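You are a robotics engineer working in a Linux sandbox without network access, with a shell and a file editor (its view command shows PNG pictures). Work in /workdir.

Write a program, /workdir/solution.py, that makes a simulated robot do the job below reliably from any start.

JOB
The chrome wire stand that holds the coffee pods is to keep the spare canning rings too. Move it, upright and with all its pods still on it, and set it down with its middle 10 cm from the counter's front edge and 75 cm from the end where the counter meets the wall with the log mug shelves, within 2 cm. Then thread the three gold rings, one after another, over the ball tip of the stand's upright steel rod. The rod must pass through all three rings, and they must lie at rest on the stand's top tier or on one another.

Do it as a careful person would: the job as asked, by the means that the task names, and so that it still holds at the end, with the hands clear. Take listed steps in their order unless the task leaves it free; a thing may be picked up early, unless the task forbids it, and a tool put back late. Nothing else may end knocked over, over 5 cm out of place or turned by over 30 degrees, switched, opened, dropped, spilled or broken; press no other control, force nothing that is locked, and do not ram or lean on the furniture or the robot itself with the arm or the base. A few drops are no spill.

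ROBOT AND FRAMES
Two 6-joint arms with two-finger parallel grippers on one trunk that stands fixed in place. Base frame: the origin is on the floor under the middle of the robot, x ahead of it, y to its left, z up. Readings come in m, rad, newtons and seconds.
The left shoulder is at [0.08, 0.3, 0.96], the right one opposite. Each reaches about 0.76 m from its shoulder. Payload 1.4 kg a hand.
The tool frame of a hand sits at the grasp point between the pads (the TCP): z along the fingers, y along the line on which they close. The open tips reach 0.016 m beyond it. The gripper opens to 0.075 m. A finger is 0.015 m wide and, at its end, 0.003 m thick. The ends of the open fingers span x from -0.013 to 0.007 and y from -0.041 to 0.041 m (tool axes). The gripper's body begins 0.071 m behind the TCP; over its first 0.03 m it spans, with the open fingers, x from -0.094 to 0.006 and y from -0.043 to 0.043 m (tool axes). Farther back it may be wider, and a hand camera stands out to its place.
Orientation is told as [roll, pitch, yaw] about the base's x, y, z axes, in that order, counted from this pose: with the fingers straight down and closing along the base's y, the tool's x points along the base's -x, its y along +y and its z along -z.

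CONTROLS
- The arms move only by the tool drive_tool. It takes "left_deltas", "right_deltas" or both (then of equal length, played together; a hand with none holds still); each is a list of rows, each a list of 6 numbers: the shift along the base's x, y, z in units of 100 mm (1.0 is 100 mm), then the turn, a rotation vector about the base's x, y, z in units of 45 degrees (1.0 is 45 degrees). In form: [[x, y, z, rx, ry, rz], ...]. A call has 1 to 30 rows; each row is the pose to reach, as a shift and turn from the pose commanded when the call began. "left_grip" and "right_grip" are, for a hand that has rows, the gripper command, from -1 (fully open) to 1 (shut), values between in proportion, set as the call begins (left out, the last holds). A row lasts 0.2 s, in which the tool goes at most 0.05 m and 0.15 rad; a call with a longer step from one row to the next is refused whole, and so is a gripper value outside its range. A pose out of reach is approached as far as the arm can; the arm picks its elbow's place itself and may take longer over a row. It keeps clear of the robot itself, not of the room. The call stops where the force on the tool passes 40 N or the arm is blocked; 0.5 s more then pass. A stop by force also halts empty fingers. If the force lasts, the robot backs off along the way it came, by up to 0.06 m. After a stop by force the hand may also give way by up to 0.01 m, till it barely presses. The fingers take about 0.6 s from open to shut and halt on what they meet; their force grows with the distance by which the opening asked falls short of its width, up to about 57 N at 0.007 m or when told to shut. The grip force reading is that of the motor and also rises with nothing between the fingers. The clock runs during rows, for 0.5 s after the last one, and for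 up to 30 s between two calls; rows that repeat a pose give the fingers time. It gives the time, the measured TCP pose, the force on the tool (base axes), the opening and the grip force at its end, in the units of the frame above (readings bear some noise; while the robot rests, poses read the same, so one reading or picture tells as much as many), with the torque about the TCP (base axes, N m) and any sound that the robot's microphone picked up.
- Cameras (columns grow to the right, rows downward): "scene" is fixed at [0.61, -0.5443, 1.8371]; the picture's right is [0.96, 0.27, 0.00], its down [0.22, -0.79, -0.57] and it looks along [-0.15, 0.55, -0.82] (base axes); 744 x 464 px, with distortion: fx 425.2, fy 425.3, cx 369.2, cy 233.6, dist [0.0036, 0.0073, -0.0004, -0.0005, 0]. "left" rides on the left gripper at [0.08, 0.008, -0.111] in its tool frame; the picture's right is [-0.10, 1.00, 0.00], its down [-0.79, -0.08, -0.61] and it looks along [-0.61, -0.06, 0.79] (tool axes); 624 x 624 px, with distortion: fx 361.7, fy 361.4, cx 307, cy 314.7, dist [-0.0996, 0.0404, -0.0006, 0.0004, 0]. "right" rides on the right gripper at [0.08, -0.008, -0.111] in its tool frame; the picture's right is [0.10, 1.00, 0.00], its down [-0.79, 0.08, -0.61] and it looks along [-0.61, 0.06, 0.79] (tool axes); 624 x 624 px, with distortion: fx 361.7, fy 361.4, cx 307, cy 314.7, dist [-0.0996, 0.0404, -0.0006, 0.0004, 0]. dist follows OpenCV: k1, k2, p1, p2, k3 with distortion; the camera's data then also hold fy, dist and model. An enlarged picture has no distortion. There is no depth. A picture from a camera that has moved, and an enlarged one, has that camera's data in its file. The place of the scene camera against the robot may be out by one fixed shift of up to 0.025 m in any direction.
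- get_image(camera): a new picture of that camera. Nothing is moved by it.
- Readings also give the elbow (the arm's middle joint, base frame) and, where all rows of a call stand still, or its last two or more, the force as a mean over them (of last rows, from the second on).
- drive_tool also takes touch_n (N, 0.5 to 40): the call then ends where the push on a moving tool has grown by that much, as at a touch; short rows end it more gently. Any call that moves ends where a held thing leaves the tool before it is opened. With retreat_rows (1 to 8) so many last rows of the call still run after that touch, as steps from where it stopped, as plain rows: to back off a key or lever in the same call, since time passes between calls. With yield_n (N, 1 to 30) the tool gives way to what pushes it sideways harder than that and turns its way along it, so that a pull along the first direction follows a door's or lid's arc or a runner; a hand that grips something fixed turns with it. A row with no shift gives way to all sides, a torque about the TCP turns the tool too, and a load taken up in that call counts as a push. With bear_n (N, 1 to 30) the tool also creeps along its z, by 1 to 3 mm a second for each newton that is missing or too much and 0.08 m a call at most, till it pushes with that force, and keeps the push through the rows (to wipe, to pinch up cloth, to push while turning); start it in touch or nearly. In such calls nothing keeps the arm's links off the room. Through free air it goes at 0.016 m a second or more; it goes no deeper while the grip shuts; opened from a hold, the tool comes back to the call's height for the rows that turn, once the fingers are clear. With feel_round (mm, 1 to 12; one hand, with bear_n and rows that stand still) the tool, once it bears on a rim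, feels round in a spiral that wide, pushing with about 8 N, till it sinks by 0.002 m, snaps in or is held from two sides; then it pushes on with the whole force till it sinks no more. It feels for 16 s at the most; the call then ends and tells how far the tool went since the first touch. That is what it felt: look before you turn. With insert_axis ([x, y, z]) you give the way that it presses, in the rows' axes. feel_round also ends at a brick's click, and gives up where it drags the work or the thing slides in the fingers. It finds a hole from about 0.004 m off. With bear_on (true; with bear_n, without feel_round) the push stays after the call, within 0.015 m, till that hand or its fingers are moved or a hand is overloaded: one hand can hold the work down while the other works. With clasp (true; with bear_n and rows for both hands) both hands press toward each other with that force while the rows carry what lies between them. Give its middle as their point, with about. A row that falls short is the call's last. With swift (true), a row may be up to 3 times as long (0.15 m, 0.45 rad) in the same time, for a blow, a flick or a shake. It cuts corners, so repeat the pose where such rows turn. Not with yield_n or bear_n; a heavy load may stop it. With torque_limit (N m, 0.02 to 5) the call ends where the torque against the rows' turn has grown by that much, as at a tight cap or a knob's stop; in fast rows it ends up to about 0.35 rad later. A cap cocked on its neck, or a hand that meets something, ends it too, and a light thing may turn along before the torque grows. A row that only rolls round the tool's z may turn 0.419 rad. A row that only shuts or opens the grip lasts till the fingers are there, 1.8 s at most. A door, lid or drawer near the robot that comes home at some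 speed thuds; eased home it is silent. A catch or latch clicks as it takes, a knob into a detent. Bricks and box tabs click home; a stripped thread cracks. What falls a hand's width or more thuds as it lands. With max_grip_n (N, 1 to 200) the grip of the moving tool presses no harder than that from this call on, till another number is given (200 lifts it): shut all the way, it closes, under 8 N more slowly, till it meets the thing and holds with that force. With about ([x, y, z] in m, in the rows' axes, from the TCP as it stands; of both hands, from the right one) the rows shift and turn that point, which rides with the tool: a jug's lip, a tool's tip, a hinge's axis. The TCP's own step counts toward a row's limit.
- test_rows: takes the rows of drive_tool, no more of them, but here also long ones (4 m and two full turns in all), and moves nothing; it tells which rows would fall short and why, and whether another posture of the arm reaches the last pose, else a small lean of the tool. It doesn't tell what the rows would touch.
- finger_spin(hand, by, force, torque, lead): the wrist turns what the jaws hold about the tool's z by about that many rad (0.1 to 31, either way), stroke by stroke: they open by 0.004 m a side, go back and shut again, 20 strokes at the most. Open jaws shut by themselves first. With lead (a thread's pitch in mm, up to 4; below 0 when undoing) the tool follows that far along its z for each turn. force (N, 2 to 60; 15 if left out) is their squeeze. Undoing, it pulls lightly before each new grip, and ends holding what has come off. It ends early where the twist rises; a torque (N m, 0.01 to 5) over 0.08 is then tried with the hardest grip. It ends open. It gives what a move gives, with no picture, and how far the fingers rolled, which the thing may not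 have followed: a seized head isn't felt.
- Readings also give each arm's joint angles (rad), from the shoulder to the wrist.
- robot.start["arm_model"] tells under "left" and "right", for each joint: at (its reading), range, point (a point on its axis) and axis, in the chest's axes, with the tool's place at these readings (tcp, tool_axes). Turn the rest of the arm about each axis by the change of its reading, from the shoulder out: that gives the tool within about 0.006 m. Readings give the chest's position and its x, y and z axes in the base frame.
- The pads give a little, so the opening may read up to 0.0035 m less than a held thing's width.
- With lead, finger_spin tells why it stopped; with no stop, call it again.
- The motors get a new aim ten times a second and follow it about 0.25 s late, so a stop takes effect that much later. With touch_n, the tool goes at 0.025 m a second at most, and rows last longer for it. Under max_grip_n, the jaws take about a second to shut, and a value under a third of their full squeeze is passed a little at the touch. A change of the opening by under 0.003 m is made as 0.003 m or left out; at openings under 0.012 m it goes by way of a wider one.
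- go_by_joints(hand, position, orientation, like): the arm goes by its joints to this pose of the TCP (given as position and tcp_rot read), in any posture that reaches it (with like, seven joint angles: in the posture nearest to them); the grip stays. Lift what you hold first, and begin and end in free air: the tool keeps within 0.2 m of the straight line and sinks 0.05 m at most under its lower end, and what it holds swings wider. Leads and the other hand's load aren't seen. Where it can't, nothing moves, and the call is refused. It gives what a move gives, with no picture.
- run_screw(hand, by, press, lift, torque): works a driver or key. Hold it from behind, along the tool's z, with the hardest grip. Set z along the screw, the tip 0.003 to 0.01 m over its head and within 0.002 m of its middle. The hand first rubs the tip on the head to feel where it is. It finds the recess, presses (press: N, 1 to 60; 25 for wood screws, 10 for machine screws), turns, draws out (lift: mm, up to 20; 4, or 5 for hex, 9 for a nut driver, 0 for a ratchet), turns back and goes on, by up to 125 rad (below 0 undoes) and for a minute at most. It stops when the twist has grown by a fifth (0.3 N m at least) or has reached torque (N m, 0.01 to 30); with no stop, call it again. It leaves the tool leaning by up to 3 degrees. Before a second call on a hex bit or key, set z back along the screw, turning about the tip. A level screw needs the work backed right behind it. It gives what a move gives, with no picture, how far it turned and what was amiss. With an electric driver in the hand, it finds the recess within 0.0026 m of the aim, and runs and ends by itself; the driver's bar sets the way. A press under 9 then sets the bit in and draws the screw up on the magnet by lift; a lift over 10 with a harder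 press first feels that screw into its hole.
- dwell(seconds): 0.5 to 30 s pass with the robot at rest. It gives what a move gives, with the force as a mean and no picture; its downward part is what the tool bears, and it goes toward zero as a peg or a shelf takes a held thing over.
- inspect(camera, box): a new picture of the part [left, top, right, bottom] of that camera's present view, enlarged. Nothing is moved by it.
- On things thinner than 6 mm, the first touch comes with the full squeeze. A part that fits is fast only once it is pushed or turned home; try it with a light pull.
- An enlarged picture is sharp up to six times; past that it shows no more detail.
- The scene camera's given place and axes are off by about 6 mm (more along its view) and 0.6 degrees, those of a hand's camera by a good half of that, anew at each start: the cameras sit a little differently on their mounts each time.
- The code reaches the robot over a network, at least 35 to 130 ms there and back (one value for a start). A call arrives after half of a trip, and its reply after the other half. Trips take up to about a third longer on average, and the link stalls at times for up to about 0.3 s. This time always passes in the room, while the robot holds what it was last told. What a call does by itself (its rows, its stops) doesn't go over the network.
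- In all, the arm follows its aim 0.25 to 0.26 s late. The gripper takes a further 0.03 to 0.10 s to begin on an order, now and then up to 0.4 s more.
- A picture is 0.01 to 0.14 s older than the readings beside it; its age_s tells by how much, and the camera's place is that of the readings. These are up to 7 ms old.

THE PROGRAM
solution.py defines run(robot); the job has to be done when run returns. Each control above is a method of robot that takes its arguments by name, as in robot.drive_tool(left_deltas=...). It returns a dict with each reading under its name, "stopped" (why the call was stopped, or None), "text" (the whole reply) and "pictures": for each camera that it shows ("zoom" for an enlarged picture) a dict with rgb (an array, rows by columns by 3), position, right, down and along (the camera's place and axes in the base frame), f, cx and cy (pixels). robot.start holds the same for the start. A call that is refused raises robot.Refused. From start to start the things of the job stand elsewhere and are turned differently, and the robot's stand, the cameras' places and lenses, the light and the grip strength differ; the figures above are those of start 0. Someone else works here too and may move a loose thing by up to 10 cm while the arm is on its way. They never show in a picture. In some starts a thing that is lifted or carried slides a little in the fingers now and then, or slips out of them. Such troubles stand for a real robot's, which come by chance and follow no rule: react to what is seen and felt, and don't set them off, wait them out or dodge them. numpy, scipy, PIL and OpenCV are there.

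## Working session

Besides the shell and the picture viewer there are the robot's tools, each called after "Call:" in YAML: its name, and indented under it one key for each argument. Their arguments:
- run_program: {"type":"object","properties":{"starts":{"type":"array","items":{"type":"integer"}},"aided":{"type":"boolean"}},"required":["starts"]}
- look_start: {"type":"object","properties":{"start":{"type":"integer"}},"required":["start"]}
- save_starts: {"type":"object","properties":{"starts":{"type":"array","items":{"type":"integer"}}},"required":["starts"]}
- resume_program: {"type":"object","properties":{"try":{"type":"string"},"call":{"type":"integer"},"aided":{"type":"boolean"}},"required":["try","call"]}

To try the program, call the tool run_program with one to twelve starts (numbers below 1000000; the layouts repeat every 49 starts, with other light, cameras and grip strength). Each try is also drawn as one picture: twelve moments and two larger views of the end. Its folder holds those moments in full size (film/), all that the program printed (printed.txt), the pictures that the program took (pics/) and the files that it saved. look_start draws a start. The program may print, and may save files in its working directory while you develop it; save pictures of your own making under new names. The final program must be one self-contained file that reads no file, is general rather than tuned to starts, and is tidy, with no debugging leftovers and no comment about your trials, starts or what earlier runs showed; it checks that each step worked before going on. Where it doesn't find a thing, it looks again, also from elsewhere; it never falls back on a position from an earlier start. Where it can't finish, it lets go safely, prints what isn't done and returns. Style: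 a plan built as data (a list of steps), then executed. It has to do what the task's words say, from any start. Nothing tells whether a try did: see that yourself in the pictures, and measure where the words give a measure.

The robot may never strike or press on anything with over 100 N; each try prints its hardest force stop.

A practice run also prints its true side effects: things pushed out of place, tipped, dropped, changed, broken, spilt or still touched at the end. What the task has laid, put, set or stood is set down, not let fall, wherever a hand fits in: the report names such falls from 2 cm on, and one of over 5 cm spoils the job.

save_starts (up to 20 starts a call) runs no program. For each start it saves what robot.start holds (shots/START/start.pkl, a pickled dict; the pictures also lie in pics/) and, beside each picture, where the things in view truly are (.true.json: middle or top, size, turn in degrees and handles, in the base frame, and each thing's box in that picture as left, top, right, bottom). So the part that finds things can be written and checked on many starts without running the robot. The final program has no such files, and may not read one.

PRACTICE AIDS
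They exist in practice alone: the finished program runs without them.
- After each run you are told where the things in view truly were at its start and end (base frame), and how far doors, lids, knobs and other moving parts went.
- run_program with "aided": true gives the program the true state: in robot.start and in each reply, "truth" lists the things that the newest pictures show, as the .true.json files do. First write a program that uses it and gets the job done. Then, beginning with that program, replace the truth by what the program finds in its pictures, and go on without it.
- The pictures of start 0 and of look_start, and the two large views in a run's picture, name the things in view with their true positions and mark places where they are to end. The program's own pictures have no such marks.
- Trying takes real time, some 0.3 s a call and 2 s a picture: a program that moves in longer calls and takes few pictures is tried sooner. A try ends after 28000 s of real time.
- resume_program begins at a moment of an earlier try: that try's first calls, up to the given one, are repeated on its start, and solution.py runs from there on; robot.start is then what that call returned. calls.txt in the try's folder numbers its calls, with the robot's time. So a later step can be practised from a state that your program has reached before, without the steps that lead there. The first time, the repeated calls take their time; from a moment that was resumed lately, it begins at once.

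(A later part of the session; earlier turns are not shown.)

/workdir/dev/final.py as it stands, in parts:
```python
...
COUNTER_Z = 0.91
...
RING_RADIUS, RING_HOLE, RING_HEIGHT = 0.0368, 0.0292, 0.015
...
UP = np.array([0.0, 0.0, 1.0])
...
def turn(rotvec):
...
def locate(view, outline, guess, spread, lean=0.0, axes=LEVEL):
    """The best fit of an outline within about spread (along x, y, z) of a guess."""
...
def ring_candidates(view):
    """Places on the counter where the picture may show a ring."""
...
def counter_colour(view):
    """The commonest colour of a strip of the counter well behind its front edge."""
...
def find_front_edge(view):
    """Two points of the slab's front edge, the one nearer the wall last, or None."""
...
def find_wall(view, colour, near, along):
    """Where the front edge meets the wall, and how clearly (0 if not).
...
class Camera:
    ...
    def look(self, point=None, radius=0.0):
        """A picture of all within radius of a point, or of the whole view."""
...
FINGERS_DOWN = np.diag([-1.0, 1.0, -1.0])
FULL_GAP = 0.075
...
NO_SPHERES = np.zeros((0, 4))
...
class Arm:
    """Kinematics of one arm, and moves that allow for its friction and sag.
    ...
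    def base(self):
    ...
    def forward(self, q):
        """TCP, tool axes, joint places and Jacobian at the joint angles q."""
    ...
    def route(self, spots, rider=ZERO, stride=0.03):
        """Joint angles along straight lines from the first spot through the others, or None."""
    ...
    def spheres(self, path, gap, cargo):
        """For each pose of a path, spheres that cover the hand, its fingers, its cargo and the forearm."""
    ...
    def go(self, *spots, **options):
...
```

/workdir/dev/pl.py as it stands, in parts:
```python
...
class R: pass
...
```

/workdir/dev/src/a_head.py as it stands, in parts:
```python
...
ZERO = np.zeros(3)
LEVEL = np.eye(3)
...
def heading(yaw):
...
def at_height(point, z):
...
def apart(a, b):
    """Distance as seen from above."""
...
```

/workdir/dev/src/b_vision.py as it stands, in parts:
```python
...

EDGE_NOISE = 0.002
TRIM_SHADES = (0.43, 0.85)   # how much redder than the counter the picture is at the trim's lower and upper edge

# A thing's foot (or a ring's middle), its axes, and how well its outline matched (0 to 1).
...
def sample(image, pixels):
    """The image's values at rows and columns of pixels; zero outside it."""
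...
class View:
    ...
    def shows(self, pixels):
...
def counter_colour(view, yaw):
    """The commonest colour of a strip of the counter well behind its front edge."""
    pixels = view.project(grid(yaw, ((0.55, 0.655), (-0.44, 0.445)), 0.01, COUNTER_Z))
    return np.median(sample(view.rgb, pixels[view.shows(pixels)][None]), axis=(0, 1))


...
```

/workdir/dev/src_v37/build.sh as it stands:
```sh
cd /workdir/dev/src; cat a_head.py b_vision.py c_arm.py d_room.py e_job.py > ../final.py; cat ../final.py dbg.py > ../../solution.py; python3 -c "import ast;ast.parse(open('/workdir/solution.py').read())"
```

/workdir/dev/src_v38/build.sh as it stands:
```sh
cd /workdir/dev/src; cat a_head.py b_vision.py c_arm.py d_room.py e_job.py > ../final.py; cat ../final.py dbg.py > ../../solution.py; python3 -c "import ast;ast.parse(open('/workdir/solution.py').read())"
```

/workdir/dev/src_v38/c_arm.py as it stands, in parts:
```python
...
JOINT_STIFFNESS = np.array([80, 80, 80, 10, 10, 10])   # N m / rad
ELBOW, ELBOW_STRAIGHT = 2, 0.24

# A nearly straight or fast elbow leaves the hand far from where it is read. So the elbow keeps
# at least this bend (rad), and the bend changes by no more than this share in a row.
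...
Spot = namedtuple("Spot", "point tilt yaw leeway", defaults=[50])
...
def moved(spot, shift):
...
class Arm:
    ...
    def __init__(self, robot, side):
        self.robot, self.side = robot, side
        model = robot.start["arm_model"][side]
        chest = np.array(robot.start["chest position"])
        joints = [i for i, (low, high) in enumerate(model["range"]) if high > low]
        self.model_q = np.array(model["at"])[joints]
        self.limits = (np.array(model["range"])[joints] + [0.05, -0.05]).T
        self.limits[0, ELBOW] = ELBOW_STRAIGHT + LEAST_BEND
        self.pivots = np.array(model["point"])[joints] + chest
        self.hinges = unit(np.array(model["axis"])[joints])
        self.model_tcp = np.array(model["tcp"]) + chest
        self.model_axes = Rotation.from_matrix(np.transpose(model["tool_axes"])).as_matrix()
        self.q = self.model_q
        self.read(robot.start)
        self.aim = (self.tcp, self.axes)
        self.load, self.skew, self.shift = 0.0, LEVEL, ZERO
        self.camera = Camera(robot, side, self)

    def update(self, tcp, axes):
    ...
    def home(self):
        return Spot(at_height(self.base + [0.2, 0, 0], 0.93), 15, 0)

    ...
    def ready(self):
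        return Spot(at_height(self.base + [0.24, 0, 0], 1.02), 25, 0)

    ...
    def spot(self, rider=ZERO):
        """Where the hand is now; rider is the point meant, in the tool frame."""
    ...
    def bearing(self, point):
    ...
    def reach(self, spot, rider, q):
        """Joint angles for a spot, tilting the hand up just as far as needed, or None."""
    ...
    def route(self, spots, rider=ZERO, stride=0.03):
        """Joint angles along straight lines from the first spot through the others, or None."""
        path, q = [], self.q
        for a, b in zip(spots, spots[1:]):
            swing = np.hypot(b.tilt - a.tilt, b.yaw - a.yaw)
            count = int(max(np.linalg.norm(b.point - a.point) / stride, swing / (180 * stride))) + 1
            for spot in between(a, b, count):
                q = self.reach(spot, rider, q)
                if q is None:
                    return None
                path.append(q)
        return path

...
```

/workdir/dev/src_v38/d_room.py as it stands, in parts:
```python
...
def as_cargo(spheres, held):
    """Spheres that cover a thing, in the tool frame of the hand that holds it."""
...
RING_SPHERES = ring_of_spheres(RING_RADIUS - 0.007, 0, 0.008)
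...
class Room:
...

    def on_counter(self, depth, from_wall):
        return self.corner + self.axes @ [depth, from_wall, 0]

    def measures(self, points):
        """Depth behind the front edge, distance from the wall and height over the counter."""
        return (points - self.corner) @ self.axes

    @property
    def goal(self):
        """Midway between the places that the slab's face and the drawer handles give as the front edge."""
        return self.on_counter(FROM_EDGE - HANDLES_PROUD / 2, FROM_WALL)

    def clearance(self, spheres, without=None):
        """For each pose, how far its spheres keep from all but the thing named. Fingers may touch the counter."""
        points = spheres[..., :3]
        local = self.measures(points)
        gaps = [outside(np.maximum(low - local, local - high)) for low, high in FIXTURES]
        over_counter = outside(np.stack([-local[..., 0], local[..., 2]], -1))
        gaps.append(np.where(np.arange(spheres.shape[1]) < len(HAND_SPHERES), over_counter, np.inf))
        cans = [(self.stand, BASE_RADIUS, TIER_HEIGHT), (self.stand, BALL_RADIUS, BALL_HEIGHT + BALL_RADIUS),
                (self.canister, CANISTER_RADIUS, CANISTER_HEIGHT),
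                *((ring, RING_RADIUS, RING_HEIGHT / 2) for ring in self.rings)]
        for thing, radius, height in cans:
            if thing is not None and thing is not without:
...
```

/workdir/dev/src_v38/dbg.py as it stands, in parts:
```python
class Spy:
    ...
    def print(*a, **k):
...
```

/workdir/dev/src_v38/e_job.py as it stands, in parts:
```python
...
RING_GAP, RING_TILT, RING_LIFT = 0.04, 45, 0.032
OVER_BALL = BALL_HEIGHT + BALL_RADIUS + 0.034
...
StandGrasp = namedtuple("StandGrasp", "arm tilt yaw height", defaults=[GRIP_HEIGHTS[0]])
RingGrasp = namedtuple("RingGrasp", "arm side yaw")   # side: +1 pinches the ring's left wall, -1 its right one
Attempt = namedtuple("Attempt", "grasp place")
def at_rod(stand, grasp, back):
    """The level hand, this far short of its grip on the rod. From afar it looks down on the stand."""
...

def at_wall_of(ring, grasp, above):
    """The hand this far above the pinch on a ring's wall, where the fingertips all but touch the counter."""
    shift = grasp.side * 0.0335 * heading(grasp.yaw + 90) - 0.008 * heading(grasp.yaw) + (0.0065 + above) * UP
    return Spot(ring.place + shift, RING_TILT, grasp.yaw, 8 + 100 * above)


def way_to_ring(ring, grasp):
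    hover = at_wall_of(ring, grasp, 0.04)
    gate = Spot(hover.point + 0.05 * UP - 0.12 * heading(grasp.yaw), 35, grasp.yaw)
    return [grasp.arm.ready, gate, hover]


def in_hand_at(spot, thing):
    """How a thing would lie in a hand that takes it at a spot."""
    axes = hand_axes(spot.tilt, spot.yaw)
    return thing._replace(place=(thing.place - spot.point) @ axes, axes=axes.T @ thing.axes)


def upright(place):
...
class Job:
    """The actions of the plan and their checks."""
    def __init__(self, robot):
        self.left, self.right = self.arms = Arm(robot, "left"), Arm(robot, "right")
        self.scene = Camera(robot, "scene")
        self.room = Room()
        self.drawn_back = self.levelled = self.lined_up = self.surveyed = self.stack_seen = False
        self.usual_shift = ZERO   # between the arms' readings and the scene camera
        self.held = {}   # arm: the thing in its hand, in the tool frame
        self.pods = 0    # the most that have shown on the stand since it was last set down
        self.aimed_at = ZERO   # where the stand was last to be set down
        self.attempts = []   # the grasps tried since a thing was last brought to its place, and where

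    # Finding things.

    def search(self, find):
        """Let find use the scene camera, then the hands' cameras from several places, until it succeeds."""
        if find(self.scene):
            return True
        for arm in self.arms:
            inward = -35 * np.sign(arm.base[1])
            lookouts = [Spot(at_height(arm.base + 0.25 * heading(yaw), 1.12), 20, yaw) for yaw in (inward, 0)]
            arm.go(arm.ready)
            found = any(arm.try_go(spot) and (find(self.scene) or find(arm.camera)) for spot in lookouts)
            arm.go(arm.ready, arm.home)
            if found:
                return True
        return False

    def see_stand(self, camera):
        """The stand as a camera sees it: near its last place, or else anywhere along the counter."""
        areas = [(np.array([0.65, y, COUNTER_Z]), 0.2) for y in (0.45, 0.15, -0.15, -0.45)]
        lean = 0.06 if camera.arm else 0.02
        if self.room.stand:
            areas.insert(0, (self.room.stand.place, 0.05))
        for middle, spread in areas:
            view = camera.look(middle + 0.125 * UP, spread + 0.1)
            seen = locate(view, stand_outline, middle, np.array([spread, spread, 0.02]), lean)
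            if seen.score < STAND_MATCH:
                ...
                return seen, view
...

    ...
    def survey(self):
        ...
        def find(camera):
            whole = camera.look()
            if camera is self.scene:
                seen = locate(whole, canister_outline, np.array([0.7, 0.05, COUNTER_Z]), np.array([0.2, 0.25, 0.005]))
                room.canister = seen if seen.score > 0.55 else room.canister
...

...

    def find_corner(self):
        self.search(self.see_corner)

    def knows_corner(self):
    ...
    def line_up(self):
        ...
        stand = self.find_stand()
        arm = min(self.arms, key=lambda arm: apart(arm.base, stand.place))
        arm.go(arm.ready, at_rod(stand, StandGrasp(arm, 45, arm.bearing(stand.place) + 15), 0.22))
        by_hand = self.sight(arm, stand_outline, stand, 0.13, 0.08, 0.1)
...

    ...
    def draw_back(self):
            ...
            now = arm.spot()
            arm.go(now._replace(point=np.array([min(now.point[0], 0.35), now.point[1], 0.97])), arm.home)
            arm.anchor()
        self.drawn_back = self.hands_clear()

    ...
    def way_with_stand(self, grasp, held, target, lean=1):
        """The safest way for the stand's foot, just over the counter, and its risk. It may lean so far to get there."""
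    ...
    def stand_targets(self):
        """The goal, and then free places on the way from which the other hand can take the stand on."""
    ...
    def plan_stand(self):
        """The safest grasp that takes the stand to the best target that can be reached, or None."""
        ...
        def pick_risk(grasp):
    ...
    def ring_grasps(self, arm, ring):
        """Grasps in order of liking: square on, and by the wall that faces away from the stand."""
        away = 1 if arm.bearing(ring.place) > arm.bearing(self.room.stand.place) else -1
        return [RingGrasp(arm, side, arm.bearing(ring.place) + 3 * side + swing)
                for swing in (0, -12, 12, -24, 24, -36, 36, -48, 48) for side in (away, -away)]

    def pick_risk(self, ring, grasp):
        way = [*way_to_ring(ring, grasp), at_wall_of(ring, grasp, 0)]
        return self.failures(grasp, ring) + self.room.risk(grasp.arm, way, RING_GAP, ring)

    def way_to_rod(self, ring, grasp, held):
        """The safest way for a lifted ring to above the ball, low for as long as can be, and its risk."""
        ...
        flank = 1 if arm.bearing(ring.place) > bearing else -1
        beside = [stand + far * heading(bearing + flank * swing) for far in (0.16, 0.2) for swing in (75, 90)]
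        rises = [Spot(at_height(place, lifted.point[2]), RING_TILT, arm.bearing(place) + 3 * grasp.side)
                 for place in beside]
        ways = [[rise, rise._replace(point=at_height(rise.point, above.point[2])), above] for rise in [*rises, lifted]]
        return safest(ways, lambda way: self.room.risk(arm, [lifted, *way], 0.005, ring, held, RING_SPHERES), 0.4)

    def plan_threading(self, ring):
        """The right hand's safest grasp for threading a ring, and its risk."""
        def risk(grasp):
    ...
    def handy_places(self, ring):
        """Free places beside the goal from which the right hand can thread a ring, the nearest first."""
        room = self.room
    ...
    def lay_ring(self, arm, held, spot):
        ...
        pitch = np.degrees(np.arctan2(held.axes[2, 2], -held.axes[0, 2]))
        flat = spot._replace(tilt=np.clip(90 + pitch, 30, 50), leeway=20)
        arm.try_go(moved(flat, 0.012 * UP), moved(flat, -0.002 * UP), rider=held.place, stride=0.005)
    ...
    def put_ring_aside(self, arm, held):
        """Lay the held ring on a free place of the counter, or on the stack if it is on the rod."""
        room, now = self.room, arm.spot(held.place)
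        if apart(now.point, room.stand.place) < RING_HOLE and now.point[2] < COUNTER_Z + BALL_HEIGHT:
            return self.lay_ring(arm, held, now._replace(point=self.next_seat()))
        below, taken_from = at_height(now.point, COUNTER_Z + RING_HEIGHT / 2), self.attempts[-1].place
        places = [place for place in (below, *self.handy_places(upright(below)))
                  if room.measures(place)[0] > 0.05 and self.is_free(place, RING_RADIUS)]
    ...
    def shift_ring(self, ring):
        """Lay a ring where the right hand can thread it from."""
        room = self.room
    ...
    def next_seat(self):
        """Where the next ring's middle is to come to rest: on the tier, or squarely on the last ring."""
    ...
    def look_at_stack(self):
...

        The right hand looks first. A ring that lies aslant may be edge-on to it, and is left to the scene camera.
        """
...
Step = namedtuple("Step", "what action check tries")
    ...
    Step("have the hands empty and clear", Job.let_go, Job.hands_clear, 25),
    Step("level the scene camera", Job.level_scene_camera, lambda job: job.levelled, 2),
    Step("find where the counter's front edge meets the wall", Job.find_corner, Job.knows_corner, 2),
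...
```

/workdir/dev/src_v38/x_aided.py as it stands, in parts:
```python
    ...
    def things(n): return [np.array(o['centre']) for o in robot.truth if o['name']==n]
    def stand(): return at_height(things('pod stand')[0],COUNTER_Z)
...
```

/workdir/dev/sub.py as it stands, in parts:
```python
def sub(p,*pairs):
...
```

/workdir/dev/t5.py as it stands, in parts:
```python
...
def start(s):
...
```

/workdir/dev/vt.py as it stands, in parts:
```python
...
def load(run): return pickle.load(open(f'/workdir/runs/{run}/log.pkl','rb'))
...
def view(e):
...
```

```bash
cd /workdir/dev; python3 - <<'E'
from sub import sub
sub('b_vision.py',
('''    """The commonest colour of a strip of the counter well behind its front edge."""
''','''    """The commonest colour of a strip of the counter well behind its front edge; black if that is out of view."""
'''),
('''    return np.median(sample(view.rgb, pixels[view.shows(pixels)][None]), axis=(0, 1))
''','''    colours = sample(view.rgb, pixels[None])[0][view.shows(pixels)]
    return np.median(colours, axis=0) if len(colours) else ZERO
'''),
('''EDGE_NOISE = 0.002
''','''EDGE_NOISE = 0.002
FRONT_MATCH = 0.3
'''))
sub('c_arm.py',
('''ELBOW, ELBOW_STRAIGHT = 2, 0.24
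''','''ELBOW, ELBOW_STRAIGHT = 2, 0.24
TUCKED = 0.19   # the hand comes no nearer than this to the arm's upright axis
'''),
('''        self.load, self.skew, self.shift = 0.0, LEVEL, ZERO
''','''        self.load, self.skew, self.shift = 0.0, LEVEL, ZERO
        self.facing = 0.0   # the yaw at which it rests
'''),
("Spot(at_height(self.base + [0.2, 0, 0], 0.93), 15, 0)","Spot(at_height(self.base + 0.2 * heading(self.facing), 0.93), 15, self.facing)"),
("Spot(at_height(self.base + [0.24, 0, 0], 1.02), 25, 0)","Spot(at_height(self.base + 0.24 * heading(self.facing), 1.02), 25, self.facing)"),
('''        """Joint angles along straight lines from the first spot through the others, or None."""''',
 '''        """Joint angles along straight lines, bent round the base, from the first spot through the others, or None."""'''),
('''                q = self.reach(spot, rider, q)
                if q is None:
                    return None
''','''                outwards = max(TUCKED - apart(spot.point, self.base), 0) * heading(self.bearing(spot.point))
                q = self.reach(moved(spot, outwards), rider, q)
                if q is None:
                    return None
'''))
E
grep -n "RING_TILT\|self.right\|ring_candidates\|counter_colour\|find_front_edge\|room.axes\|self.axes" src/d_room.py src/e_job.py
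```

```text
src/d_room.py:37:        self.corner, self.axes, self.corner_score = None, LEVEL, 0.0
src/d_room.py:42:        return self.corner + self.axes @ [depth, from_wall, 0]
src/d_room.py:46:        return (points - self.corner) @ self.axes
src/e_job.py:5:RING_GAP, RING_TILT, RING_LIFT = 0.04, 45, 0.032
src/e_job.py:24:    return Spot(ring.place + shift, RING_TILT, grasp.yaw, 8 + 100 * above)
src/e_job.py:71:        self.left, self.right = self.arms = Arm(robot, "left"), Arm(robot, "right")
src/e_job.py:117:        for place in ring_candidates(whole):
src/e_job.py:192:        edge = find_front_edge(self.scene.look() if camera.arm else whole) or find_front_edge(whole)
src/e_job.py:198:        corner, score = find_wall(view, counter_colour(whole), near, along)
src/e_job.py:202:            self.room.axes = np.c_[np.cross(UP, along), along, UP]
src/e_job.py:256:        self.left.shift = self.right.shift = self.usual_shift = arm.shift + self.room.stand.place - by_hand.place
src/e_job.py:484:        deep, aside, _ = np.abs((stand.place - self.room.goal) @ self.room.axes)
src/e_job.py:504:        lifted = Spot(ring.place + RING_LIFT * UP, RING_TILT, grasp.yaw)
src/e_job.py:505:        above = Spot(stand + OVER_BALL * UP, RING_TILT, bearing + 4 * grasp.side)
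src/e_job.py:508:        rises = [Spot(at_height(place, lifted.point[2]), RING_TILT, arm.bearing(place) + 3 * grasp.side)
src/e_job.py:521:        return safest(self.ring_grasps(self.right, ring), risk, 0.45)
src/e_job.py:526:        lifted = Spot(ring.place + RING_LIFT * UP, RING_TILT, grasp.yaw)
src/e_job.py:530:            down = Spot(place, RING_TILT, arm.bearing(place) + 3 * grasp.side + swing, 4)
src/e_job.py:608:        ways = [[Spot(at_height(place, z), RING_TILT, arm.bearing(place)) for z in (now.point[2], below[2] + 0.02)]
src/e_job.py:663:        arm, room = self.right, self.room
```

```bash
cd /workdir/dev; python3 - <<'E'
from sub import sub
sub('d_room.py',
("        self.corner, self.axes, self.corner_score = None, LEVEL, 0.0\n",
 "        self.yaw = 0.0   # of the way straight across the counter, from front to back\n        self.corner, self.corner_score = None, 0.0\n"),
("    def on_counter(self, depth, from_wall):",
 '''    @property
    def axes(self):
        return np.c_[heading(self.yaw), heading(self.yaw - 90), UP]

    def ahead(self, across, along):
        """The place on the counter that is so far from the robot, across the counter and along it towards the wall."""
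        return self.axes @ [across, -along, COUNTER_Z]

    def on_counter(self, depth, from_wall):'''))
sub('e_job.py',
('''RingGrasp = namedtuple("RingGrasp", "arm side yaw")   # side''','''RingGrasp = namedtuple("RingGrasp", "arm side yaw tilt")   # side'''),
(('def at_wall_of(','def in_hand_at'),'''def at_wall_of(ring, grasp, above):
    """The hand this far above the pinch on a ring's wall, where the fingertips all but touch the counter.

    A flatter hand hovers higher, so that its camera still looks down on the ring.
    """
    height = 0.0065 + above + (0.0018 * (grasp.tilt - RING_TILT) if above else 0)
    shift = grasp.side * 0.0335 * heading(grasp.yaw + 90) - 0.008 * heading(grasp.yaw) + height * UP
    return Spot(ring.place + shift, grasp.tilt, grasp.yaw, 8 + 100 * above)


def way_to_ring(ring, grasp):
    hover = at_wall_of(ring, grasp, 0.04)
    gate = Spot(hover.point + 0.05 * UP - 0.12 * heading(grasp.yaw), grasp.tilt - 10, grasp.yaw)
    return [grasp.arm.ready, gate, hover]


'''),
('''        self.left, self.right = self.arms = Arm(robot, "left"), Arm(robot, "right")''','''        self.arms = Arm(robot, "left"), Arm(robot, "right")'''),
("self.drawn_back = self.levelled =","self.drawn_back = self.counter_seen = self.levelled ="),
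('''    # Finding things.
''','''    def nearest_arm(self, place):
        return min(self.arms, key=lambda arm: apart(arm.base, place))

    # Finding things.
'''),
('''            lookouts = [Spot(at_height(arm.base + 0.25 * heading(yaw), 1.12), 20, yaw) for yaw in (inward, 0)]
''','''            lookouts = [Spot(at_height(arm.base + 0.25 * heading(swing), 1.12), 20, self.room.yaw + swing)
                        for swing in (inward, 0)]
'''),
('''    def see_stand(self, camera):''','''    def find_counter(self):
        """Tell roughly which way the counter runs. An arm that is turned towards it rests the other way."""
        def find(camera):
            view = camera.look()
            edge = max((find_front_edge(view, yaw, 0.003) for yaw in range(-60, 61, 15)), key=lambda edge: edge.score)
            if edge.score > 1.2 * FRONT_MATCH:
                self.room.yaw, self.counter_seen = edge.yaw, True
            return self.counter_seen

        self.search(find)
        for arm in self.arms:
            arm.facing = -self.room.yaw if self.room.yaw * arm.base[1] > 0 else 0.0

    def see_stand(self, camera):'''),
("areas = [(np.array([0.65, y, COUNTER_Z]), 0.2) for y in (0.45, 0.15, -0.15, -0.45)]","areas = [(self.room.ahead(0.65, along), 0.2) for along in (0.45, 0.15, -0.15, -0.45)]"),
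("ring_candidates(whole)","ring_candidates(whole, self.room.yaw)"),
("locate(whole, canister_outline, np.array([0.7, 0.05, COUNTER_Z]), np.array([0.2, 0.25, 0.005]))","locate(whole, canister_outline, room.ahead(0.7, 0.05), np.array([0.2, 0.25, 0.005]))"),
(("        whole = camera.look()\n        edge = find_front_edge","    def find_corner"),'''        room, whole = self.room, camera.look()
        edge = find_front_edge(self.scene.look() if camera.arm else whole, room.yaw)
        if edge.score < FRONT_MATCH and camera.arm:
            edge = find_front_edge(whole, room.yaw)
        if edge.score < FRONT_MATCH:
            return False
        inward, along = heading(edge.yaw), heading(edge.yaw - 90)
        near = edge.distance * inward - 0.55 * along + COUNTER_Z * UP
        view = camera.look(near + 0.13 * inward, 0.2)
        corner, score = find_wall(view, counter_colour(whole, edge.yaw), near, along)
        score *= 0.05 if camera.arm else 1
        if score > room.corner_score:
            room.yaw, room.corner, room.corner_score = edge.yaw, corner, score
        return self.knows_corner()

'''),
("        arm = min(self.arms, key=lambda arm: apart(arm.base, stand.place))\n","        arm = self.nearest_arm(stand.place)\n"),
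("        self.left.shift = self.right.shift = self.usual_shift = arm.shift + self.room.stand.place - by_hand.place\n",
 "        self.usual_shift = arm.shift + self.room.stand.place - by_hand.place\n        for each in self.arms:\n            each.shift = self.usual_shift\n"),
('''            arm.go(now._replace(point=np.array([min(now.point[0], 0.35), now.point[1], 0.97])), arm.home)
''','''            arm.go(moved(now, max(0.97 - now.point[2], 0) * UP - 0.05 * heading(arm.bearing(now.point))), arm.home)
'''),
(('        """Grasps in order of liking','    def pick_risk(self'),'''        """Grasps in order of liking: square on, and by the wall that faces away from the stand.

        The hand is flatter for a ring that neither arm would reach otherwise.
        """
        away = 1 if arm.bearing(ring.place) > arm.bearing(self.room.stand.place) else -1
        tilt = np.interp(apart(self.nearest_arm(ring.place).base, ring.place), [0.64, 0.75], [RING_TILT, 76])
        return [RingGrasp(arm, side, arm.bearing(ring.place) + 3 * side + swing, tilt)
                for swing in (0, -12, 12, -24, 24, -36, 36, -48, 48) for side in (away, -away)]

'''),
('''        lifted = Spot(ring.place + RING_LIFT * UP, RING_TILT, grasp.yaw)
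        above = Spot(stand + OVER_BALL * UP, RING_TILT, bearing + 4 * grasp.side)
''','''        lifted = Spot(ring.place + RING_LIFT * UP, grasp.tilt, grasp.yaw)
        above = Spot(stand + OVER_BALL * UP, grasp.tilt, bearing + 4 * grasp.side)
'''),
('''        beside = [stand + far * heading(bearing + flank * swing) for far in (0.16, 0.2) for swing in (75, 90)]
        rises = [Spot(at_height(place, lifted.point[2]), RING_TILT, arm.bearing(place) + 3 * grasp.side)
                 for place in beside]
''','''        beside = [stand + far * heading(bearing + flank * swing)
                  for far, swing in ((0.16, 75), (0.16, 90), (0.2, 75), (0.2, 90), (0.16, 62))]
        rises = [Spot(at_height(place, lifted.point[2]), grasp.tilt, arm.bearing(place) + 3 * grasp.side)
                 for place in sorted(beside, key=lambda place: self.room.measures(place)[0] < 0.02)]
'''),
('''"""The right hand's safest grasp for threading a ring, and its risk."""''','''"""The safest grasp for threading a ring with the arm nearest to the goal, and its risk."""'''),
("self.ring_grasps(self.right, ring)","self.ring_grasps(self.nearest_arm(self.room.goal), ring)"),
('''        lifted = Spot(ring.place + RING_LIFT * UP, RING_TILT, grasp.yaw)
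        front''','''        lifted = Spot(ring.place + RING_LIFT * UP, grasp.tilt, grasp.yaw)
        front'''),
("down = Spot(place, RING_TILT,","down = Spot(place, grasp.tilt,"),
("Free places beside the goal from which the right hand can thread a ring, the nearest first.","Free places beside the goal from which a ring may be threaded."),
("np.clip(90 + pitch, 30, 50)","np.clip(90 + pitch, spot.tilt - 15, spot.tilt + 5)"),
('''        below, taken_from = at_height(now.point, COUNTER_Z + RING_HEIGHT / 2), self.attempts[-1].place
''','''        below = at_height(now.point, COUNTER_Z + RING_HEIGHT / 2)
'''),
('''        room, now = self.room, arm.spot(held.place)
''','''        room, now = self.room, arm.spot(held.place)
        grasp, taken_from = self.attempts[-1]
'''),
("now._replace(point=self.next_seat()))\n        below","Spot(self.next_seat(), grasp.tilt, now.yaw))\n        below"),
("ways = [[Spot(at_height(place, z), RING_TILT,","ways = [[Spot(at_height(place, z), grasp.tilt,"),
("Lay a ring where the right hand can thread it from.","Lay a ring where it can be threaded from."),
("        The right hand looks first.","        A hand looks first."),
("        arm, room = self.right, self.room\n","        arm, room = self.nearest_arm(self.room.goal), self.room\n"),
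('''    Step("level the scene camera"''','''    Step("see which way the counter runs", Job.find_counter, lambda job: job.counter_seen, 2),
    Step("level the scene camera"'''),
)
E
sh build.sh; awk 'length>120' final.py; cat > k3.py <<'E'
from pl import *
def make2(s,err=ZERO):
    r=R(); r.start=pickle.load(open(f'/workdir/shots/{s}/start.pkl','rb'))
    job=Job(r); room=job.room; room.yaw=45.
    room.corner=np.array([.371,.643,.91])-room.axes@[.212,.308,0]+err
    room.stand=upright(np.array([.272,.634,.91])+err); room.rings=[upright(np.array(p)+err) for p in ([0.38, 0.501, 0.917],[0.469, 0.405, 0.917],[0.725, 0.042, 0.917])]
    room.canister=upright(np.array([.555,.527,.91])+err)
    job.arms[0].facing=-45
    for a in job.arms:
        p=a.route([a.spot(),a.home]); a.q=p[-1]; a.tcp,a.axes=a.forward(a.q)[:2]
    return job
def show(job,arm,spots,gap,without=None,held=None,cover=NO_SPHERES):
    path=arm.route(spots,held.place if held else ZERO)
    if path is None: return print('   unreachable')
    cl=job.room.clearance(arm.spheres(path,gap,as_cargo(cover,held) if held else cover),without)
    for q,c in zip(path,cl):
        t,ax,P,_=arm.forward(q); print('   ',(t*1000).round().astype(int),'t%.0f'%np.degrees(np.arctan2(-ax[2,0],-ax[2,2])),q.round(2),'elbow',(P[2]*1000).round().astype(int),'cl %.0f'%(c*1000))
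if __name__=='__main__':
  rng=np.random.default_rng(0)
  for k in range(6):
    err=rng.uniform(-1,1,3)*[.008,.008,0]*(k>0)
    job=make2(36,err); room=job.room; t=time.time(); out=[]
    if k: 
      for a in job.arms: a.skew=FINGERS_DOWN.T@turn([0,np.radians(3),0])@FINGERS_DOWN; a.shift=np.array([-.005,0,-.012])
    a=job.arms[0]
    if not k:
        print('goal',room.goal); print('line up'); show(job,a,[a.home,a.ready,at_rod(room.stand,StandGrasp(a,45,a.bearing(room.stand.place)+15),0.22)],FULL_GAP)
    g=job.plan_stand()
    held=in_hand_at(at_rod(room.stand,g,0),room.stand)
    if not k: print('take'); show(job,a,[a.ready,*(at_rod(room.stand,g,b) for b in (.2,.12,0))],FULL_GAP,room.stand)
    way,r=next(w for w in (job.way_with_stand(g,held,tg) for tg in job.stand_targets()) if w[0])
    tg=at_height(way[-1].point,.91); out.append(f"{g.arm.side[0]}{g.tilt} sw{g.yaw-g.arm.bearing(room.stand.place):.0f} r{r:.1f} lane{room.measures(way[0].point)[0]:.3f} {((tg-room.goal)[:2]*1000).round().astype(int)}"); room.stand=upright(tg)
    for j in range(3):
        rings=sorted(room.rings,key=lambda r:apart(r.place,room.stand.place)); ok=None
        for r in rings:
            g,risk=job.plan_threading(r)
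            if risk<1.2:
                ok=r; w,_=job.way_to_rod(r,g,in_hand_at(at_wall_of(r,g,0),r)); out.append(f'| {r.place[1]:.2f} s{g.side} t{g.tilt:.0f} sw{g.yaw-g.arm.bearing(r.place):.0f} r{risk:.1f} rise{room.measures(w[0].point)[:2].round(2)}')
                if not k and g.tilt>50:
                    show(job,a,[*way_to_ring(r,g),at_wall_of(r,g,0)],RING_GAP,r); print(); show(job,a,[Spot(r.place+RING_LIFT*UP,g.tilt,g.yaw),*w],0.005,r,in_hand_at(at_wall_of(r,g,0),r),RING_SPHERES)
                break
        if ok is None: ok=rings[0]; out.append(f'| {ok.place[1]:.2f} SHIFT {risk:.1f}')
        room.rings=[r for r in room.rings if r is not ok]
    print(*out,f'{time.time()-t:.0f}s',flush=True)
E
python3 k3.py
```

```text
goal [0.599 0.246 0.91 ]
line up
    [209 151 952] t18 [ 0.79 -0.36  2.22  0.98  1.57  0.  ] elbow [   9  351 1207] cl 114
    [216 144 975] t20 [ 0.79 -0.36  2.14  1.02  1.57  0.  ] elbow [   9  351 1207] cl 113
    [223 137 997] t23 [ 0.79 -0.36  2.05  1.05  1.57  0.  ] elbow [   9  351 1208] cl 114
    [ 230  130 1020] t25 [ 0.79 -0.35  1.97  1.09  1.57  0.  ] elbow [  11  349 1209] cl 117
    [ 229  143 1024] t26 [ 0.76 -0.39  1.98  1.1   1.6   0.06] elbow [   1  355 1204] cl 105
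    [ 228  156 1028] t27 [ 0.73 -0.44  2.    1.12  1.63  0.11] elbow [  -8  361 1199] cl 94
    [ 227  168 1031] t28 [ 0.7  -0.48  2.01  1.14  1.66  0.16] elbow [ -17  365 1194] cl 85
    [ 226  181 1035] t28 [ 0.67 -0.52  2.01  1.16  1.68  0.21] elbow [ -26  368 1190] cl 76
    [ 225  194 1039] t29 [ 0.64 -0.55  2.02  1.18  1.71  0.26] elbow [ -35  370 1185] cl 69
    [ 225  206 1043] t30 [ 0.6  -0.58  2.01  1.2   1.74  0.31] elbow [ -42  370 1181] cl 64
    [ 231  216 1046] t31 [ 0.56 -0.58  2.    1.21  1.77  0.34] elbow [ -46  366 1181] cl 64
    [ 236  227 1050] t32 [ 0.51 -0.58  1.99  1.22  1.8   0.38] elbow [ -49  361 1180] cl 65
    [ 240  239 1054] t33 [ 0.46 -0.59  1.98  1.23  1.82  0.41] elbow [ -53  356 1180] cl 66
    [ 244  252 1058] t34 [ 0.4  -0.59  1.97  1.23  1.84  0.43] elbow [ -57  349 1179] cl 68
    [ 247  265 1062] t35 [ 0.34 -0.59  1.96  1.24  1.86  0.45] elbow [ -60  342 1179] cl 71
    [ 249  280 1065] t35 [ 0.27 -0.6   1.95  1.25  1.88  0.47] elbow [ -64  335 1178] cl 74
    [ 250  295 1069] t36 [ 0.21 -0.6   1.94  1.25  1.9   0.49] elbow [ -66  326 1178] cl 78
    [ 250  311 1073] t37 [ 0.14 -0.6   1.93  1.26  1.92  0.5 ] elbow [ -69  318 1177] cl 82
    [ 248  327 1077] t38 [ 0.07 -0.61  1.92  1.26  1.94  0.51] elbow [ -70  309 1177] cl 87
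    [ 245  342 1081] t39 [ 0.   -0.61  1.91  1.27  1.96  0.53] elbow [ -71  300 1177] cl 93
    [ 242  356 1084] t40 [-0.06 -0.61  1.9   1.27  1.98  0.55] elbow [ -71  291 1176] cl 99
    [ 237  370 1088] t41 [-0.12 -0.61  1.89  1.28  2.    0.57] elbow [ -70  284 1176] cl 105
    [ 231  383 1092] t42 [-0.18 -0.61  1.88  1.29  2.03  0.59] elbow [ -69  277 1177] cl 111
    [ 225  395 1096] t42 [-0.22 -0.6   1.86  1.31  2.06  0.63] elbow [ -67  271 1177] cl 117
    [ 218  405 1099] t43 [-0.27 -0.6   1.85  1.32  2.1   0.67] elbow [ -64  266 1178] cl 122
    [ 212  415 1103] t44 [-0.3  -0.59  1.83  1.35  2.14  0.71] elbow [ -60  262 1180] cl 127
    [ 206  424 1107] t45 [-0.33 -0.57  1.81  1.37  2.18  0.76] elbow [ -55  260 1182] cl 133
take
    [ 228  145 1024] t26 [ 0.75 -0.4   1.99  1.1   1.6   0.05] elbow [   0  356 1203] cl 104
    [ 227  159 1028] t27 [ 0.72 -0.45  2.    1.12  1.62  0.1 ] elbow [ -11  362 1198] cl 92
    [ 225  174 1032] t28 [ 0.68 -0.5   2.01  1.15  1.65  0.15] elbow [ -22  367 1192] cl 81
    [ 224  188 1036] t29 [ 0.64 -0.54  2.02  1.17  1.67  0.19] elbow [ -32  369 1186] cl 71
    [ 223  202 1040] t30 [ 0.6  -0.58  2.02  1.19  1.7   0.23] elbow [ -42  370 1181] cl 64
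    [ 229  213 1044] t30 [ 0.55 -0.58  2.01  1.2   1.72  0.26] elbow [ -47  365 1180] cl 64
    [ 235  225 1048] t31 [ 0.49 -0.59  2.01  1.2   1.74  0.28] elbow [ -52  359 1180] cl 65
    [ 240  238 1052] t32 [ 0.42 -0.6   2.    1.21  1.76  0.3 ] elbow [ -57  352 1179] cl 66
    [ 244  253 1056] t33 [ 0.35 -0.6   1.99  1.21  1.77  0.31] elbow [ -62  344 1178] cl 68
    [ 248  270 1060] t34 [ 0.27 -0.61  1.98  1.21  1.78  0.32] elbow [ -66  335 1176] cl 72
    [ 250  287 1063] t35 [ 0.18 -0.62  1.97  1.21  1.79  0.32] elbow [ -70  324 1175] cl 76
    [ 250  305 1067] t36 [ 0.09 -0.63  1.96  1.21  1.79  0.31] elbow [ -74  312 1174] cl 82
    [ 249  323 1071] t37 [ 0.   -0.63  1.95  1.21  1.79  0.31] elbow [ -76  300 1173] cl 90
    [ 246  341 1075] t38 [-0.09 -0.64  1.95  1.21  1.8   0.3 ] elbow [ -77  287 1172] cl 98
    [ 241  359 1079] t39 [-0.18 -0.65  1.94  1.21  1.8   0.3 ] elbow [ -77  275 1171] cl 107
    [ 235  375 1083] t40 [-0.26 -0.65  1.93  1.21  1.81  0.3 ] elbow [ -76  263 1170] cl 116
    [ 228  389 1087] t40 [-0.34 -0.66  1.92  1.21  1.82  0.31] elbow [ -73  252 1169] cl 125
    [ 220  403 1091] t41 [-0.41 -0.66  1.91  1.22  1.84  0.32] elbow [ -71  243 1168] cl 133
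    [ 212  414 1095] t42 [-0.46 -0.67  1.9   1.22  1.87  0.34] elbow [ -68  236 1168] cl 141
    [ 204  424 1099] t43 [-0.51 -0.67  1.89  1.23  1.9   0.37] elbow [ -65  230 1168] cl 135
    [ 197  435 1103] t44 [-0.55 -0.66  1.88  1.23  1.94  0.41] elbow [ -60  226 1169] cl 124
    [ 196  449 1107] t45 [-0.59 -0.62  1.86  1.22  1.97  0.44] elbow [ -51  225 1174] cl 112
    [ 200  458 1107] t50 [-0.58 -0.67  1.92  1.11  2.02  0.41] elbow [ -60  221 1167] cl 111
    [ 204  468 1107] t55 [-0.57 -0.72  2.    1.    2.06  0.38] elbow [ -69  217 1159] cl 111
    [ 207  477 1107] t60 [-0.57 -0.76  2.08  0.87  2.09  0.34] elbow [ -77  212 1151] cl 110
    [ 211  486 1107] t65 [-0.57 -0.81  2.16  0.74  2.12  0.29] elbow [ -84  208 1142] cl 110
    [ 215  495 1107] t70 [-0.57 -0.85  2.25  0.59  2.14  0.23] elbow [ -90  203 1134] cl 109
    [ 219  505 1107] t75 [-0.58 -0.89  2.34  0.43  2.15  0.18] elbow [ -94  198 1127] cl 109
    [ 223  514 1107] t80 [-0.59 -0.92  2.43  0.26  2.15  0.11] elbow [ -97  194 1121] cl 109
    [ 226  523 1107] t85 [-0.61 -0.93  2.52  0.08  2.14  0.06] elbow [ -97  189 1118] cl 110
    [ 235  545 1107] t85 [-0.7  -0.83  2.5  -0.01  2.05  0.05] elbow [ -74  187 1138] cl 99
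    [ 245  567 1107] t85 [-0.77 -0.73  2.48 -0.09  1.98  0.04] elbow [ -52  192 1158] cl 91
    [ 254  590 1107] t85 [-0.82 -0.62  2.44 -0.16  1.93  0.03] elbow [ -31  203 1175] cl 83
    [ 263  612 1107] t85 [-0.86 -0.52  2.4  -0.22  1.89  0.03] elbow [ -12  217 1190] cl 75
    [ 272  634 1107] t85 [-0.89 -0.41  2.34 -0.27  1.86  0.03] elbow [   6  233 1202] cl 71
    [ 258  125 1022] t27 [ 0.72 -0.29  1.93  1.02  1.55 -0.03] elbow [  18  337 1213] cl 130
    [ 286  120 1025] t30 [ 0.66 -0.23  1.89  0.97  1.54 -0.06] elbow [  28  325 1217] cl 145
    [ 314  115 1027] t32 [ 0.62 -0.17  1.85  0.91  1.53 -0.07] elbow [  39  315 1220] cl 160
    [ 342  110 1029] t34 [ 0.58 -0.11  1.8   0.85  1.52 -0.08] elbow [  52  305 1222] cl 164
    [ 370  105 1032] t37 [ 0.54 -0.05  1.75  0.8   1.51 -0.08] elbow [  66  296 1224] cl 146
    [ 398  100 1034] t39 [ 0.52  0.02  1.7   0.75  1.51 -0.08] elbow [  82  288 1224] cl 129
    [ 426   94 1036] t41 [ 0.49  0.09  1.64  0.7   1.51 -0.07] elbow [  98  280 1223] cl 111
    [ 454   89 1039] t44 [ 0.47  0.16  1.57  0.65  1.51 -0.06] elbow [ 115  272 1221] cl 96
    [ 482   84 1041] t46 [ 0.46  0.23  1.49  0.61  1.52 -0.05] elbow [ 132  264 1217] cl 82
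    [ 510   79 1043] t49 [ 0.44  0.31  1.41  0.58  1.52 -0.04] elbow [ 150  257 1212] cl 70
    [ 538   74 1046] t51 [ 0.43  0.39  1.32  0.55  1.54 -0.03] elbow [ 169  250 1205] cl 59
    [ 566   69 1048] t53 [ 0.42  0.47  1.21  0.53  1.55 -0.02] elbow [ 188  242 1195] cl 51
    [ 595   64 1051] t56 [ 0.41  0.57  1.09  0.52  1.56 -0.  ] elbow [ 208  235 1183] cl 49
    [ 616   54 1041] t58 [ 0.41  0.65  1.02  0.47  1.56 -0.  ] elbow [ 224  228 1171] cl 47
    [ 638   44 1031] t60 [ 0.41  0.74  0.94  0.43  1.56 -0.  ] elbow [ 241  220 1156] cl 50
    [ 660   34 1021] t62 [ 0.42  0.84  0.83  0.4   1.56 -0.  ] elbow [ 258  213 1137] cl 59
    [ 682   25 1011] t64 [ 0.42  0.96  0.67  0.4   1.56 -0.  ] elbow [ 276  204 1112] cl 70
    [ 704   15 1001] t67 [ 0.42  1.07  0.56  0.34  1.56 -0.  ] elbow [ 290  198 1087] cl 61
    [704  15 975] t66 [ 0.42  1.08  0.61  0.3   1.56 -0.  ] elbow [ 292  198 1084] cl 45
    [704  15 949] t66 [ 0.42  1.07  0.74  0.19  1.56 -0.  ] elbow [ 290  198 1088] cl 33
    [704  15 923] t66 [ 0.42  1.08  0.83  0.1   1.56 -0.  ] elbow [ 291  198 1086] cl 31

    [683  33 955] t66 [ 0.4   0.9   1.04  0.07  1.57 -0.  ] elbow [ 268  211 1125] cl 39
    [661  51 955] t66 [ 0.39  0.77  1.26 -0.03  1.57 -0.  ] elbow [ 248  222 1150] cl 41
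    [640  70 955] t66 [ 0.38  0.66  1.45 -0.11  1.57  0.  ] elbow [ 229  233 1169] cl 25
    [640  70 983] t66 [ 0.38  0.63  1.38 -0.02  1.57  0.  ] elbow [ 224  235 1173] cl 25
    [ 640   70 1010] t66 [0.38 0.61 1.3  0.08 1.57 0.  ] elbow [ 220  236 1176] cl 25
    [ 640   70 1037] t66 [0.38 0.61 1.2  0.19 1.57 0.  ] elbow [ 219  237 1177] cl 26
    [ 640   70 1064] t66 [0.38 0.62 1.08 0.3  1.57 0.  ] elbow [ 220  236 1176] cl 38
    [ 640   70 1092] t66 [0.38 0.64 0.93 0.42 1.57 0.  ] elbow [ 226  234 1172] cl 49
    [ 640   70 1119] t66 [0.38 0.7  0.72 0.58 1.57 0.  ] elbow [ 237  230 1162] cl 58
    [ 640   70 1146] t67 [0.38 0.74 0.55 0.67 1.57 0.  ] elbow [ 245  226 1154] cl 73
    [ 639   70 1172] t72 [0.38 0.71 0.56 0.62 1.57 0.  ] elbow [ 239  229 1160] cl 81
    [ 639   70 1199] t76 [0.38 0.69 0.55 0.58 1.57 0.  ] elbow [ 235  230 1164] cl 91
    [ 630   94 1200] t73 [0.35 0.66 0.55 0.66 1.58 0.  ] elbow [ 230  238 1169] cl 90
    [ 621  118 1200] t70 [0.32 0.63 0.55 0.74 1.58 0.  ] elbow [ 227  246 1174] cl 66
    [ 612  142 1200] t68 [0.28 0.6  0.55 0.81 1.58 0.  ] elbow [ 223  253 1178] cl 44
    [ 604  166 1201] t66 [0.24 0.57 0.57 0.86 1.57 0.  ] elbow [ 217  261 1183] cl 29
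    [ 595  190 1201] t66 [ 0.2   0.46  0.75  0.79  1.57 -0.  ] elbow [ 195  272 1197] cl 26
    [ 585  214 1201] t66 [ 0.16  0.38  0.86  0.75  1.56 -0.  ] elbow [ 177  281 1205] cl 31
l85 sw10 r0.2 lane0.085 [0 0] | 0.41 s1 t45 sw3 r0.4 rise[0.25 0.72] | 0.04 s-1 t66 sw-3 r0.0 rise[0.03 0.9 ] | 0.50 s1 t45 sw3 r0.1 rise[0.12 0.41] 5s
l85 sw10 r0.2 lane0.085 [0 0] | 0.41 s1 t45 sw3 r0.4 rise[0.25 0.72] | 0.05 s-1 t64 sw-3 r0.0 rise[0.03 0.9 ] | 0.51 s1 t45 sw3 r0.1 rise[0.12 0.41] 5s
l85 sw10 r0.2 lane0.085 [0 0] | 0.41 s1 t45 sw3 r0.4 rise[0.25 0.72] | 0.05 s-1 t67 sw-3 r0.0 rise[0.03 0.9 ] | 0.50 s1 t45 sw3 r0.1 rise[0.12 0.41] 5s
l85 sw10 r0.2 lane0.085 [0 0] | 0.41 s1 t45 sw3 r0.4 rise[0.25 0.72] | 0.05 s-1 t68 sw-3 r0.0 rise[0.03 0.9 ] | 0.51 s1 t45 sw3 r0.1 rise[0.12 0.41] 5s
l85 sw10 r0.2 lane0.085 [0 0] | 0.40 s1 t45 sw3 r0.4 rise[0.25 0.72] | 0.03 s-1 t69 sw-3 r0.0 rise[0.03 0.9 ] | 0.49 s1 t45 sw3 r0.1 rise[0.12 0.41] 5s
l85 sw10 r0.2 lane0.085 [0 0] | 0.41 s1 t45 sw3 r0.4 rise[0.25 0.72] | 0.05 s-1 t65 sw-3 r0.0 rise[0.03 0.9 ] | 0.51 s1 t45 sw3 r0.1 rise[0.12 0.41] 5s
```

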